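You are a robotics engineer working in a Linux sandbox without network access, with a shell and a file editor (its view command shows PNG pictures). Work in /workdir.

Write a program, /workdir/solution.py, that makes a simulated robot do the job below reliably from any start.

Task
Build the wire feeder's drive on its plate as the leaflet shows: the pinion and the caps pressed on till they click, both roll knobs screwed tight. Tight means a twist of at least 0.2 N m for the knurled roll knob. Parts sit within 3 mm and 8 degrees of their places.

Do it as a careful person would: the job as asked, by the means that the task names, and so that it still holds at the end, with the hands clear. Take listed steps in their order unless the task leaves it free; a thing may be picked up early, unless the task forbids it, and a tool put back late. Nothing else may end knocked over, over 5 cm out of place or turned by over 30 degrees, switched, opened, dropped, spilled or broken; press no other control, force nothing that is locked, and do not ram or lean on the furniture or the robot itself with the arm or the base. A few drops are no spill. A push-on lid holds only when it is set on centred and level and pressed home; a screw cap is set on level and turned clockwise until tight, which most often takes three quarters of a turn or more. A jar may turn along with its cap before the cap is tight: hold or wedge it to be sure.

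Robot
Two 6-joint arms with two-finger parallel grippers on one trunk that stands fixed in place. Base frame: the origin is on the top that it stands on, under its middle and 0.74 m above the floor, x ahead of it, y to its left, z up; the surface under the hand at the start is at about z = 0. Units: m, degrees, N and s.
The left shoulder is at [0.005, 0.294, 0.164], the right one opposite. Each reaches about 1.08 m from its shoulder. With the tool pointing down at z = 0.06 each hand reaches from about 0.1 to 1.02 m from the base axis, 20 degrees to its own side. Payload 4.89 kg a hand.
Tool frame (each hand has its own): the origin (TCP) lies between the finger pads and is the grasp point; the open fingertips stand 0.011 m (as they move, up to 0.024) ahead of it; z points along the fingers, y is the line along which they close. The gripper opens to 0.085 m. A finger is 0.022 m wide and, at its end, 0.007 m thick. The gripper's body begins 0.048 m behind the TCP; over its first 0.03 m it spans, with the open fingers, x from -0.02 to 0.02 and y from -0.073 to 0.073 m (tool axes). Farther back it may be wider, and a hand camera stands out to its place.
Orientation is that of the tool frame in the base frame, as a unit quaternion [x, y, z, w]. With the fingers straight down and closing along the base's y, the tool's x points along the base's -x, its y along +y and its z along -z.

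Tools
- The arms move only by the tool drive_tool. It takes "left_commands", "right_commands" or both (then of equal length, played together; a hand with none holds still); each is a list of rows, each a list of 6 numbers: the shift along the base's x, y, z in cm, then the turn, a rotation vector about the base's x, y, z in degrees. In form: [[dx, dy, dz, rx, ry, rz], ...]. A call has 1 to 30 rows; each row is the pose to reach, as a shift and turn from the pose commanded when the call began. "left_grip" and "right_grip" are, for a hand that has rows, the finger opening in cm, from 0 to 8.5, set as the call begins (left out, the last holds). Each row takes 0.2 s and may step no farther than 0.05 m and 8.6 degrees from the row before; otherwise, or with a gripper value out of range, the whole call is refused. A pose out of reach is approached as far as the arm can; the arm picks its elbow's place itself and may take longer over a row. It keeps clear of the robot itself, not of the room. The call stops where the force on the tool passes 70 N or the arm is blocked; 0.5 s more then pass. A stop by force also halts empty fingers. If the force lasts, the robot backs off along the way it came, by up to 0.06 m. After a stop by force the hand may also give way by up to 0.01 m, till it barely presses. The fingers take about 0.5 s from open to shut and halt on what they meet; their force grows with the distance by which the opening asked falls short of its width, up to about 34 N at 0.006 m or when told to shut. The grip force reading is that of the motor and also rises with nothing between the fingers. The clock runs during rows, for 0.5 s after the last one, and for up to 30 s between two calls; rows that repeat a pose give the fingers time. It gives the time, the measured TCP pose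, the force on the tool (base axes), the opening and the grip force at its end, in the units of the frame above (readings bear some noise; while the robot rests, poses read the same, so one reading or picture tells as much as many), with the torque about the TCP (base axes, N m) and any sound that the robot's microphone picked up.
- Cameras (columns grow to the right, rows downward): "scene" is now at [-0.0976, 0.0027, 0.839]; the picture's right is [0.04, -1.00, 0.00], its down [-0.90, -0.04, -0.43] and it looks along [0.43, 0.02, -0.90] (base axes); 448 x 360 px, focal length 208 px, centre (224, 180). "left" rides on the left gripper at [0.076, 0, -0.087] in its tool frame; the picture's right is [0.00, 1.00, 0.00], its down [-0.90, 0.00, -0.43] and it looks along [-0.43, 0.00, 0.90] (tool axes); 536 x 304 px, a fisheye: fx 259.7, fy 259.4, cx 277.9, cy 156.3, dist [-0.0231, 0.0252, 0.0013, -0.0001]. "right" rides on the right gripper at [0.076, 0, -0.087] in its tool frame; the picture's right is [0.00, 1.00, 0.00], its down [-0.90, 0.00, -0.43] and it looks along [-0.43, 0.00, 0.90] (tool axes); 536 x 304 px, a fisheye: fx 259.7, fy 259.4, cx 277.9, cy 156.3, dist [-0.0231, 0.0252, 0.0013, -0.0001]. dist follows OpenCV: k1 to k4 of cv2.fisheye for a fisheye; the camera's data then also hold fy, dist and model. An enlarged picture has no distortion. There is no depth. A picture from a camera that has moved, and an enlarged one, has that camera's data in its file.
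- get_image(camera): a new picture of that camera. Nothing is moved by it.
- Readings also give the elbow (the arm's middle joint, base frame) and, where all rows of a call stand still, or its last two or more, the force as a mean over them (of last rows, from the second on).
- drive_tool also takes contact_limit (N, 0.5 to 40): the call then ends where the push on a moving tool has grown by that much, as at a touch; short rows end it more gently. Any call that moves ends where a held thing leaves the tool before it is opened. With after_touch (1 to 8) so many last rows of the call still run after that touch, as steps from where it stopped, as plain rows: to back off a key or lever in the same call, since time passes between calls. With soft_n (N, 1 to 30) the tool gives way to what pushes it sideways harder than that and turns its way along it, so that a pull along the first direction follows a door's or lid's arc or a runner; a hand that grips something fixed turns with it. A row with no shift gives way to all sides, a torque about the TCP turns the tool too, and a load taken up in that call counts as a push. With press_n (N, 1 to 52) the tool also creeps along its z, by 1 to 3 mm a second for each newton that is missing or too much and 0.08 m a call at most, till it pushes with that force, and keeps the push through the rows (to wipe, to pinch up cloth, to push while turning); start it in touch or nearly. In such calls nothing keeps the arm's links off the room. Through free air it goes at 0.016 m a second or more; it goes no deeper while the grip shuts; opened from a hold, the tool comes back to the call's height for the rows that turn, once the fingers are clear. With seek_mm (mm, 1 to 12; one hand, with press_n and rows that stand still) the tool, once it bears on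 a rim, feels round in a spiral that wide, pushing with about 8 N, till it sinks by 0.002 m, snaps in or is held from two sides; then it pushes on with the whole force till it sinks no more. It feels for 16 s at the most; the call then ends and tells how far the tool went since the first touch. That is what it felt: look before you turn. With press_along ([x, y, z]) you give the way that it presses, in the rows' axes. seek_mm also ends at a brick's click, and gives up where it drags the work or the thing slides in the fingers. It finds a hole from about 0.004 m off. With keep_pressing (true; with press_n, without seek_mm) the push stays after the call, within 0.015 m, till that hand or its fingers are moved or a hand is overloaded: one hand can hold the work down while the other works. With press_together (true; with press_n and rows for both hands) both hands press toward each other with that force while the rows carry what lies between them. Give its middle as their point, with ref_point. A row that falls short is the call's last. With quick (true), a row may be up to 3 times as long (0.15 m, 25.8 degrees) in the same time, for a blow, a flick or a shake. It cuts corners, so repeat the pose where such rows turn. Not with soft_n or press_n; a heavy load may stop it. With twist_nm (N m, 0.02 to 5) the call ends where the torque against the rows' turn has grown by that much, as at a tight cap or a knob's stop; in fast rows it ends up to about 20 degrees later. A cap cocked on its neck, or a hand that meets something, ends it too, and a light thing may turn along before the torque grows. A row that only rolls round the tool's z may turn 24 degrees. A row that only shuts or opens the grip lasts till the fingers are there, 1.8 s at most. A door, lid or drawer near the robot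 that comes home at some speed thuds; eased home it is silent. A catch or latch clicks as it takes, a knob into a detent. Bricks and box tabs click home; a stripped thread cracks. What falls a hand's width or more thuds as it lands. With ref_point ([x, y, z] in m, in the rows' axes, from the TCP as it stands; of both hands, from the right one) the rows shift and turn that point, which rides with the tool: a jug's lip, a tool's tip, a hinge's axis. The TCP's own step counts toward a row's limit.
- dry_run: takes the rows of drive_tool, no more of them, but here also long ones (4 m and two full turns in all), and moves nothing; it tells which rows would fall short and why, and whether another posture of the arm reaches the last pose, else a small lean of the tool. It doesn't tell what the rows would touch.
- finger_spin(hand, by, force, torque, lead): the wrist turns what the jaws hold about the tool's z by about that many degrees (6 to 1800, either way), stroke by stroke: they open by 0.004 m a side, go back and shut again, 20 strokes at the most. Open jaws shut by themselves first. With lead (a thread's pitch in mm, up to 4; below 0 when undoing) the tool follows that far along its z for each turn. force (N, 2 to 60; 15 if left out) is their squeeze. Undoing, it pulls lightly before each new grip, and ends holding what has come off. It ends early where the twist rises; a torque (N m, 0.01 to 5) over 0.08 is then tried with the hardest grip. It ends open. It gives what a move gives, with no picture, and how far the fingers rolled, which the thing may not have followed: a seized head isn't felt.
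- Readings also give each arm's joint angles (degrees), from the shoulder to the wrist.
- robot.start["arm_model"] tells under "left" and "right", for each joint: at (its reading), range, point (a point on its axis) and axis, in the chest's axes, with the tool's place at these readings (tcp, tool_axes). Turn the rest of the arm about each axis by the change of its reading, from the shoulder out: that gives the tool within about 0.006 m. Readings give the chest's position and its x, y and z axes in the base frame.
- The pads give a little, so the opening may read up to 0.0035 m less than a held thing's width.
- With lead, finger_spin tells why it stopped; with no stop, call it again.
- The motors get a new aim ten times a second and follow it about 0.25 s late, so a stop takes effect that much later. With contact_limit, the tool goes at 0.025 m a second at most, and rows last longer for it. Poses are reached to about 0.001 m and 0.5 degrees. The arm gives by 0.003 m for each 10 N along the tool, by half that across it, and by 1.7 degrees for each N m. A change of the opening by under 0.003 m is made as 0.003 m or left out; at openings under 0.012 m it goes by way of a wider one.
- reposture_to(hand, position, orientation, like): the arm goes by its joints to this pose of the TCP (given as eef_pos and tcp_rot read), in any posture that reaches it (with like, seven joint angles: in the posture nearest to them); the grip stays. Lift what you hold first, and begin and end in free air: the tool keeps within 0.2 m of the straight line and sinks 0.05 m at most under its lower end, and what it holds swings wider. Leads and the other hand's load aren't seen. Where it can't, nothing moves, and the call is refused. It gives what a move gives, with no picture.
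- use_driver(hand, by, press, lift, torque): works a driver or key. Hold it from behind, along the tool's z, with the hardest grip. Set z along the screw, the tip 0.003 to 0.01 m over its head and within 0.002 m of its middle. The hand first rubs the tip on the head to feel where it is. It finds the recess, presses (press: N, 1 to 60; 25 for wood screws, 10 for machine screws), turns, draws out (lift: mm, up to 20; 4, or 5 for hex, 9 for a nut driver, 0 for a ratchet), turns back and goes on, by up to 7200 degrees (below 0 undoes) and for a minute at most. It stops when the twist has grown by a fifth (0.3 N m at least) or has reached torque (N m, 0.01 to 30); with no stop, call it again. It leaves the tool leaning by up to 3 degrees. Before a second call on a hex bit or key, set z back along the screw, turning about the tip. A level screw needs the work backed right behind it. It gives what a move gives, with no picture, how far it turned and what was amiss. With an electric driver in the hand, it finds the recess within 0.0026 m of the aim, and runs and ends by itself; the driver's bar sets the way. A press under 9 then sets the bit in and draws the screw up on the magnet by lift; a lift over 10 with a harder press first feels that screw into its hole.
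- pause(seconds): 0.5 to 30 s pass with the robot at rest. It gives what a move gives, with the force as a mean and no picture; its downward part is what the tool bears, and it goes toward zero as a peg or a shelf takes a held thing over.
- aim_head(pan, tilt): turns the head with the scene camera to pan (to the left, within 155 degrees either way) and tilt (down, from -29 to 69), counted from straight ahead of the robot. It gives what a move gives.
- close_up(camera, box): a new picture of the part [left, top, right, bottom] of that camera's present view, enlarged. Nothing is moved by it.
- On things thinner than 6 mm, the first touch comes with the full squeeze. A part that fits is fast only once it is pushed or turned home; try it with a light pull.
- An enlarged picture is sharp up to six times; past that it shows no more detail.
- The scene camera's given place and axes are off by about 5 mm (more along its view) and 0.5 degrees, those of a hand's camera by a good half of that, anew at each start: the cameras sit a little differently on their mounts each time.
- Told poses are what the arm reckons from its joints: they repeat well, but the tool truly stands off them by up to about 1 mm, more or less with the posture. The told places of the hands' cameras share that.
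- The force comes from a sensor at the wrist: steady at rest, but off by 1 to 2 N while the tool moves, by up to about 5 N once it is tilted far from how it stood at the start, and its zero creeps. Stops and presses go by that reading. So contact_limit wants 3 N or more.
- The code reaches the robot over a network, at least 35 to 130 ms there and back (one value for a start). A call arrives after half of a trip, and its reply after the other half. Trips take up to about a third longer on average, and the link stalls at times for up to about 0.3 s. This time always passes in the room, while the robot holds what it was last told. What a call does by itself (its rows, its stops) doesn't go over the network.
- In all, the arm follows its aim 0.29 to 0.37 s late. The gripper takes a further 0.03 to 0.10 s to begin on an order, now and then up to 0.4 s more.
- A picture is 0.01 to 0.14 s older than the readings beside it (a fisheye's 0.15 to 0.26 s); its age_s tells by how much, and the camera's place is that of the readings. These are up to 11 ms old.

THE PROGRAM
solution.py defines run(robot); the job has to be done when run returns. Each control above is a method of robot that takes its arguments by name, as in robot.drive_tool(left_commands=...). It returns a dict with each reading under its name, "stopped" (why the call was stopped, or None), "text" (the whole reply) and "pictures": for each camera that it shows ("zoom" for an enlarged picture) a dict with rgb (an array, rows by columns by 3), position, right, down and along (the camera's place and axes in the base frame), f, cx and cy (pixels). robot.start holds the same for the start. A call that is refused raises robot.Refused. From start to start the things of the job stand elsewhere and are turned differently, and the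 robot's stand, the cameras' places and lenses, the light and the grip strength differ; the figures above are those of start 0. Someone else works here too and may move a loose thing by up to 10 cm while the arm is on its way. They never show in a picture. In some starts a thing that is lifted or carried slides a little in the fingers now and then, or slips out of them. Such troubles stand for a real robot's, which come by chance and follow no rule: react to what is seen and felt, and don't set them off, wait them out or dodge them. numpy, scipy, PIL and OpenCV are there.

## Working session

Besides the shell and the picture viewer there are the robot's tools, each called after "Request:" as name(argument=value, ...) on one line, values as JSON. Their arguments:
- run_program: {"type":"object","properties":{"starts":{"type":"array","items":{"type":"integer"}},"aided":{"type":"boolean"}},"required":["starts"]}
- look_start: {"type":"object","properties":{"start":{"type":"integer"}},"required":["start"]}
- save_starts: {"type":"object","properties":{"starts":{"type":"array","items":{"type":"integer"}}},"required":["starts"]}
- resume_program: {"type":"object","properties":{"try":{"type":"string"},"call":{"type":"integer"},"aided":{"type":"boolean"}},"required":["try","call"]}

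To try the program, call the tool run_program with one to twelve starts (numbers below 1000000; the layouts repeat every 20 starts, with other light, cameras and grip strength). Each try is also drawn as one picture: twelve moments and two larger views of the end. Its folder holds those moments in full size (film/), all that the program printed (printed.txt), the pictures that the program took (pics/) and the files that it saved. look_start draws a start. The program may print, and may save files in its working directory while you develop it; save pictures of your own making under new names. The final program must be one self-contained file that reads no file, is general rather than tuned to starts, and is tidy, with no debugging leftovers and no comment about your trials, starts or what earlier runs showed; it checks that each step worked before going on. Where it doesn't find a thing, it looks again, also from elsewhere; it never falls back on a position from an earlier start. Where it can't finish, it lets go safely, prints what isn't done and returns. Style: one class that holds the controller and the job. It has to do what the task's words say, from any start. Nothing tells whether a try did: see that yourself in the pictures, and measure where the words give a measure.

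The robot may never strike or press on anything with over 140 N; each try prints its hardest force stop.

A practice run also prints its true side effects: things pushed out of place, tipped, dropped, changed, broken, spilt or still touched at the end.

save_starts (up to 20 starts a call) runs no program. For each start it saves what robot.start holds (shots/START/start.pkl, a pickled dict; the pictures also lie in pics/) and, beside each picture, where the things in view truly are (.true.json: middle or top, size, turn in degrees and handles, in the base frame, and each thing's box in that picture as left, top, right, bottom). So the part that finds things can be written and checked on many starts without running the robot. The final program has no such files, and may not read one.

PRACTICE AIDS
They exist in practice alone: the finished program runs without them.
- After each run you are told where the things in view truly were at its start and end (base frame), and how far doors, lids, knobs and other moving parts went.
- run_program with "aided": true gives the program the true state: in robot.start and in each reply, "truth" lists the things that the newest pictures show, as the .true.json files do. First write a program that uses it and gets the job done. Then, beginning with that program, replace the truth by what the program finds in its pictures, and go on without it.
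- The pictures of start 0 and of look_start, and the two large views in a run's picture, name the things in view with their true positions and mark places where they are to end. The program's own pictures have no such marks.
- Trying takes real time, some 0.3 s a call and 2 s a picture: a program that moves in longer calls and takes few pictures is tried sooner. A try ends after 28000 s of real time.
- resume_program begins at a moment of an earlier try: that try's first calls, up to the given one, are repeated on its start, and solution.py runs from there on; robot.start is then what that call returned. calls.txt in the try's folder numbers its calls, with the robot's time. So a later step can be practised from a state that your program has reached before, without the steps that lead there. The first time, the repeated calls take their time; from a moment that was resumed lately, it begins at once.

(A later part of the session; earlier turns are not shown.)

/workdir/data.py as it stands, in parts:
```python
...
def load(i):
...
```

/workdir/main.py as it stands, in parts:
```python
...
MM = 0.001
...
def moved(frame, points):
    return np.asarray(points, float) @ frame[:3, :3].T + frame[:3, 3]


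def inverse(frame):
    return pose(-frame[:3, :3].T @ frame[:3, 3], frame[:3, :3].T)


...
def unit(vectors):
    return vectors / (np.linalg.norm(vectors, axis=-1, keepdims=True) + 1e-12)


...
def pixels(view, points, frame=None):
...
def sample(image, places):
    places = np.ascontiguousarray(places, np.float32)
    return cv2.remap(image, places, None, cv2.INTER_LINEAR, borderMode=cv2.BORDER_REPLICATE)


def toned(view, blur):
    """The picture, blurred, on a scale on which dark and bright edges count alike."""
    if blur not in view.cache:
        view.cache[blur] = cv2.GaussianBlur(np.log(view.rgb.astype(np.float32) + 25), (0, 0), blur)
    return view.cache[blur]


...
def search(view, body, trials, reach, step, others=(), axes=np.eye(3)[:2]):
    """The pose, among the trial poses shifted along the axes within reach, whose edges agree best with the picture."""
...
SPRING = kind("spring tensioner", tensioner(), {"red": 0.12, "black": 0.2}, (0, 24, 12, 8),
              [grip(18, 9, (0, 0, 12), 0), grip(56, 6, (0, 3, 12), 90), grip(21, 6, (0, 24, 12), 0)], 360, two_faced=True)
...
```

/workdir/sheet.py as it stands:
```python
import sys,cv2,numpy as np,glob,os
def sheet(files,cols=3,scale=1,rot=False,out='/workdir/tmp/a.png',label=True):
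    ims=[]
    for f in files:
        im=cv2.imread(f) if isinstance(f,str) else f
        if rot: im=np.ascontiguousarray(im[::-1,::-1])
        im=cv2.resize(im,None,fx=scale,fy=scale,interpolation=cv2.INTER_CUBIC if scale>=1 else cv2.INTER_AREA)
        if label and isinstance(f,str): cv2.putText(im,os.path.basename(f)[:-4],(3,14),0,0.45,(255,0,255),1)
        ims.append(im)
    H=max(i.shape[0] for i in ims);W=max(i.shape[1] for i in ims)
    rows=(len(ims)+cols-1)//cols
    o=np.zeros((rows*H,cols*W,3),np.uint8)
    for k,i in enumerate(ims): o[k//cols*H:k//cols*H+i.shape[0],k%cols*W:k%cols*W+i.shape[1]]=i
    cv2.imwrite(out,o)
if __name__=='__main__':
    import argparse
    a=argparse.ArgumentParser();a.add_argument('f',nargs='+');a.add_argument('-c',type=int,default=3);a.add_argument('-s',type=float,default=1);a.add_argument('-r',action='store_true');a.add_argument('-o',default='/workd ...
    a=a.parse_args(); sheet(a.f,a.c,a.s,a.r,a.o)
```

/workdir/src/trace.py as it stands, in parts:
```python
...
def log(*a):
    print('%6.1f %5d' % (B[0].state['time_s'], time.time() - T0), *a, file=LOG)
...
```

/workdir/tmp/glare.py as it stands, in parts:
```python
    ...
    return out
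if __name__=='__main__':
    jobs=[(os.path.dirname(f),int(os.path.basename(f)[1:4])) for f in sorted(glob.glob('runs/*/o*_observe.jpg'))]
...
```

View /workdir/tmp/a.png

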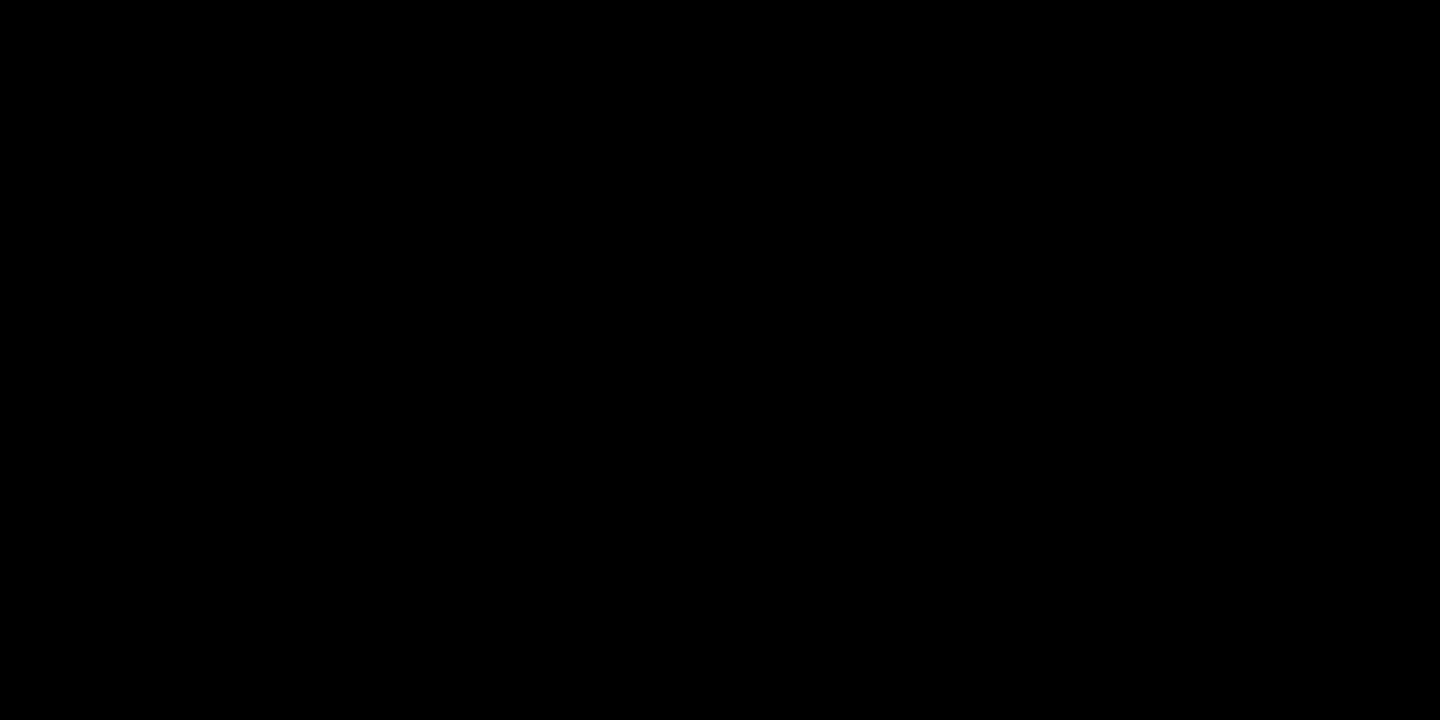

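```bash
cd /workdir && python - <<'EOF'
from lib import *
import collections
H=collections.defaultdict(lambda: collections.defaultdict(set))
for f in sorted(glob.glob('runs/0*_start*/v*.pkl'))[::2]:
    d=pickle.load(open(f,'rb'))
    for t in d.get('truth') or []:
        H[t['name']][int(round(t['tilt']/30)*30)].add(f[5:17])
for k,h in H.items(): print(k,{a:len(b) for a,b in sorted(h.items())})
print([t for t in d['truth'] if 'tension' in t['name'] or 'gear' in t['name']][:3])
print({k:sorted(h[180]) for k,h in H.items() if 180 in h})
EOF
```

```text
Traceback (most recent call last):
  File "<stdin>", line 6, in <module>
AttributeError: 'tuple' object has no attribute 'get'
```

```bash
cd /workdir && python - <<'EOF'
from lib import *
import collections
H=collections.defaultdict(lambda: collections.defaultdict(set))
for f in sorted(glob.glob('runs/0*_start*/v*.pkl'))[::2]:
    d=pickle.load(open(f,'rb'))
    if not isinstance(d,dict): continue
    for t in d.get('truth') or []:
        H[t['name']][int(round(t['tilt']/30)*30)].add(f[5:17])
for k,h in H.items(): print(k,{a:len(b) for a,b in sorted(h.items())})
print([t for t in d['truth'] if 'tension' in t['name'] or 'gear' in t['name']][:3])
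print({k:sorted(h[180]) for k,h in H.items() if 180 in h})
EOF
```

```text
centre wire guide {0: 52, 90: 14, 180: 2}
inlet wire guide {0: 52, 90: 4}
outlet wire guide {0: 52, 30: 1, 90: 10}
roll gear {0: 52, 30: 2, 60: 4}
grooved feed roll {0: 52, 60: 1, 90: 1, 180: 1}
plain pressure roll {0: 52, 30: 1, 180: 1}
left pressure arm {0: 52, 30: 1}
spring tensioner {0: 52, 30: 1, 90: 4, 180: 4}
right pressure arm {0: 52, 90: 1}
motor pinion {0: 52, 30: 1}
knurled roll knob {0: 52, 90: 1, 180: 1}
axle cap {0: 52}
pivot cap {0: 2, 90: 1, 180: 1}
[{'name': 'roll gear', 'centre': [0.29, 0.038, 0.071], 'size': [0.039, 0.039, 0.01], 'yaw': 148.0, 'tilt': 0, 'foot_top_z': [0.066, 0.076]}, {'name': 'spring tensioner', 'centre': [0.383, -0.082, 0.078], 'size': [0.021, 0.056, 0.024], 'yaw': -90.0, 'tilt': 0, 'foot_top_z': [0.066, 0.09]}, {'name': 'roll gear', 'centre': [0.29, -0.038, 0.071], 'size': [0.039, 0.039, 0.01], 'yaw': -51.0, 'tilt': 0, 'foot_top_z': [0.066, 0.076]}]
{'centre wire guide': ['019_start1/v', '021_start9/v'], 'grooved feed roll': ['022_start17/'], 'plain pressure roll': ['022_start17/'], 'spring tensioner': ['022_start17/', '022_start2/v', '022_start8/v', '034_start316'], 'knurled roll knob': ['022_start17/'], 'pivot cap': ['022_start8/v']}
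```

```bash
cd /workdir && rm -f tmp/a.png; cat > tmp/coil.py <<'EOF'
from lib import *
import re,collections
def cases():
    for f in sorted(glob.glob('runs/0*_start*/log.txt')):
        run=os.path.dirname(f)
        for l in open(f):
            m=re.search(r'locate (pick|seated|aim) o(\d+) q ([\d.]+) .* tilt ([\d.]+) truth \(\[(.*?)\], (\d+)',l)
            if m and float(m[3])>0.6 and max(abs(float(x)) for x in m[5].split(','))<5 and os.path.exists(f'{run}/v{int(m[2]):03d}.pkl'):
                d=pickle.load(open(f'{run}/v{int(m[2]):03d}.pkl','rb'))
                if isinstance(d,dict) and d.get('kind')=='spring tensioner':
                    v=d['view']; v.rgb=cv2.imdecode(v.rgb,1); yield run,int(m[2]),m[1],int(m[6]),float(m[4]),v,d['out']
if __name__=='__main__':
    TH=np.radians(np.arange(-180,180,6)); Y=np.arange(-26,-10,0.1); acc=collections.defaultdict(lambda:[0,0]); out=[]
    for run,n,tag,tt,tilt,v,fr in cases():
        c=pixels(v,moved(fr,SPRING.middle)).astype(int); out.append((run,n,tag,tt,tilt,v,fr))
        if tt not in (0,180): continue
        N=np.stack([np.sin(TH),0*TH,np.cos(TH)],1); P=(N[:,None]*4.6+np.stack([0*Y,Y,0*Y+11.9],1)[None])*MM
        eye=unit(moved(inverse(fr),v.frame[:3,3])-P.mean((0,1))); w=np.clip(N@eye-0.45,0,1)[:,None]*(tag!='aim')
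        g=sample(toned(v,0.8),pixels(v,moved(fr,P))).mean(2); g=g-g[:,30:130].mean(1,keepdims=True)
        k=(tt,abs(eye[1])>0.3,eye[1]>0); acc[k][0]=acc[k][0]+g*w; acc[k][1]=acc[k][1]+w
    pickle.dump(out,open('tmp/coil.pkl','wb')); print(len(out),collections.Counter((o[2],o[3]) for o in out))
    ims=[]
    for k in sorted(acc):
        a=acc[k][0]/(acc[k][1]+0.02); im=cv2.resize(np.clip(128+a*400,0,255).astype(np.uint8),(320,360)); cv2.putText(im,str((k[0],int(k[1]),int(k[2]))),(2,12),0,0.45,255); ims.append(im)
    ims+=[ims[0]*0]*(8-len(ims)); cv2.imwrite('tmp/a.png',np.vstack([np.hstack(ims[:4]),np.hstack(ims[4:])]))
EOF
cp tmp/coil.py coil_.py; python coil_.py; rm coil_.py
```

```text
329 Counter({('seated', 0): 152, ('pick', 0): 85, ('aim', 0): 54, ('aim', 1): 9, ('seated', 180): 7, ('aim', 180): 6, ('pick', 90): 4, ('pick', 180): 4, ('aim', 3): 4, ('aim', 179): 1, ('aim', 11): 1, ('seated', 9): 1, ('aim', 4): 1})
```

View /workdir/tmp/a.png

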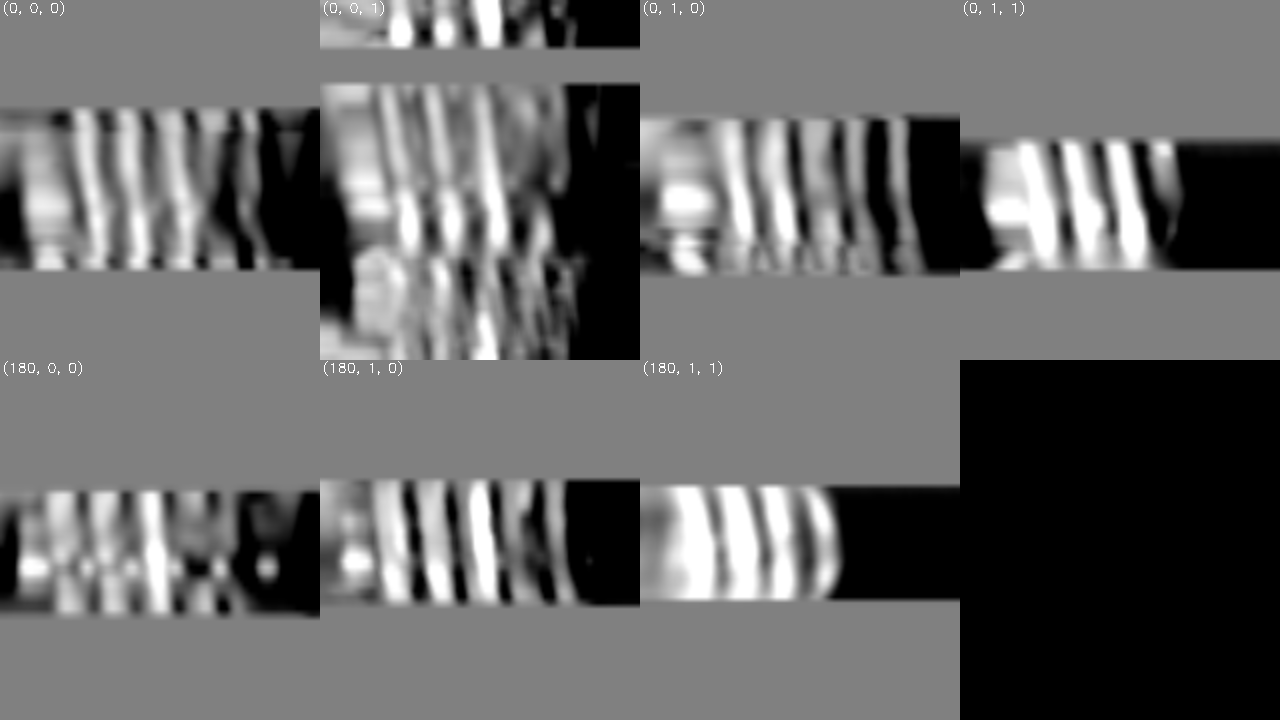

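```bash
cd /workdir && python - <<'EOF'
from lib import *
C=pickle.load(open('tmp/coil.pkl','rb'))
def stat(v,fr,R,pitch,y0,y1,lim):
    th=np.radians(np.arange(0,360,10)); N=np.stack([np.sin(th),0*th,np.cos(th)],1)
    eye=unit(moved(inverse(fr),v.frame[:3,3])); keep=N@unit(eye*(1,0,1))>lim; th,N=th[keep],N[keep]
    Y=y0+np.arange(0,3*pitch,pitch/8)
    P=(N[:,None]*R+np.stack([0*Y,Y,0*Y+11.9],1)[None])*MM
    g=sample(toned(v,1.0),pixels(v,moved(fr,P))).mean(2); g-=g.mean(1,keepdims=True)
    return (g*np.exp(1j*(2*np.pi*(Y[None]+21.2)/pitch-th[:,None]))).mean()/ (g.std()+0.01),eye
for R in (4.2,4.6,5.0,5.4):
  for lim in (0.3,0.7):
    Z=[(*stat(v,fr,R,2.15,-22.3,0,lim),tt,tag) for run,n,tag,tt,tilt,v,fr in C if tt in (0,180)]
    z=np.array([a[0]*(1 if a[2]==0 else -1) for a in Z]); ey=np.array([a[1][1] for a in Z])
    print(R,lim,[(int((m).sum()),int(np.degrees(np.angle(z[m].mean()))),int(np.degrees(np.angle(z[m]/z[m].mean())).std()),int((z[m].real<0).sum()),round(float(np.median(abs(z[m]))),2)) for m in (ey<-0.3,abs(ey)<=0.3,ey>0.3)])
print([(run[5:],n,np.round(stat(v,fr,4.6,2.15,-22.3,0,0.5)[0],2)) for run,n,tag,tt,tilt,v,fr in C if tt==90])
EOF
```

```text
4.2 0.3 [(208, 21, 32, 2, 0.46), (86, -75, 57, 39, 0.49), (14, 138, 47, 10, 0.32)]
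4.2 0.7 [(208, 10, 33, 2, 0.47), (86, -72, 55, 38, 0.5), (14, 151, 50, 11, 0.46)]
4.6 0.3 [(208, -12, 32, 8, 0.48), (86, -76, 50, 34, 0.49), (14, -172, 51, 11, 0.27)]
4.6 0.7 [(208, -20, 31, 7, 0.49), (86, -74, 48, 33, 0.49), (14, -163, 51, 13, 0.47)]
5.0 0.3 [(208, -47, 34, 15, 0.47), (86, -76, 43, 33, 0.48), (14, -114, 66, 11, 0.26)]
5.0 0.7 [(208, -51, 30, 23, 0.51), (86, -75, 43, 32, 0.49), (14, -111, 58, 11, 0.46)]
5.4 0.3 [(208, -83, 38, 87, 0.46), (86, -75, 39, 35, 0.47), (14, -58, 42, 2, 0.3)]
5.4 0.7 [(208, -81, 32, 87, 0.53), (86, -75, 39, 33, 0.48), (14, -59, 40, 3, 0.47)]
[('022_start17', 67, np.complex128(-0.33-0.28j)), ('022_start17', 70, np.complex128(0.41+0.29j)), ('034_start316', 72, np.complex128(-0.5-0.29j)), ('034_start316', 75, np.complex128(0.41+0.24j))]
```

```bash
cd /workdir && ls && wc -l main.py src/*.py geo.py && cat build.py mkdev.py edit.py
```

```text
__pycache__
build.py
cal.py
data.py
dev.py
dry.py
edit.py
geo.py
lib.py
m_parts.py
m_plate.py
m_plate2.py
main.py
measure.py
mkdev.py
old
pics
runs
sheet.py
shots
show.sh
solution.py
src
start0
tmp
  1638 main.py
   842 src/control.py
   197 src/models.py
   127 src/trace.py
   251 src/vision.py
   348 geo.py
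  3403 total
import sys
parts=[open('/workdir/geo.py').read()]+[open(f'/workdir/src/{n}.py').read() for n in sys.argv[1:] or ('models','vision','control')]
open('/workdir/main.py','w').write(''.join(parts))
import sys,subprocess
subprocess.run('python build.py models vision control',shell=True)
a=dict(x.split('=') for x in sys.argv[1:])
open('solution.py','w').write(open('main.py').read()+open('src/trace.py').read()+'RESUME=%r\nLAST=%s\nDROPS=%s\nKNOCK=%s\n'%(a.get('resume'),a.get('last'),a.get('drops','{}'),a.get('knock','{}')))
M,V,C,G,T='src/models.py','src/vision.py','src/control.py','geo.py','src/trace.py'
def sub(path,a,b):
    s=open(path).read(); assert s.count(a)==1,(a,s.count(a)); open(path,'w').write(s.replace(a,b))
```

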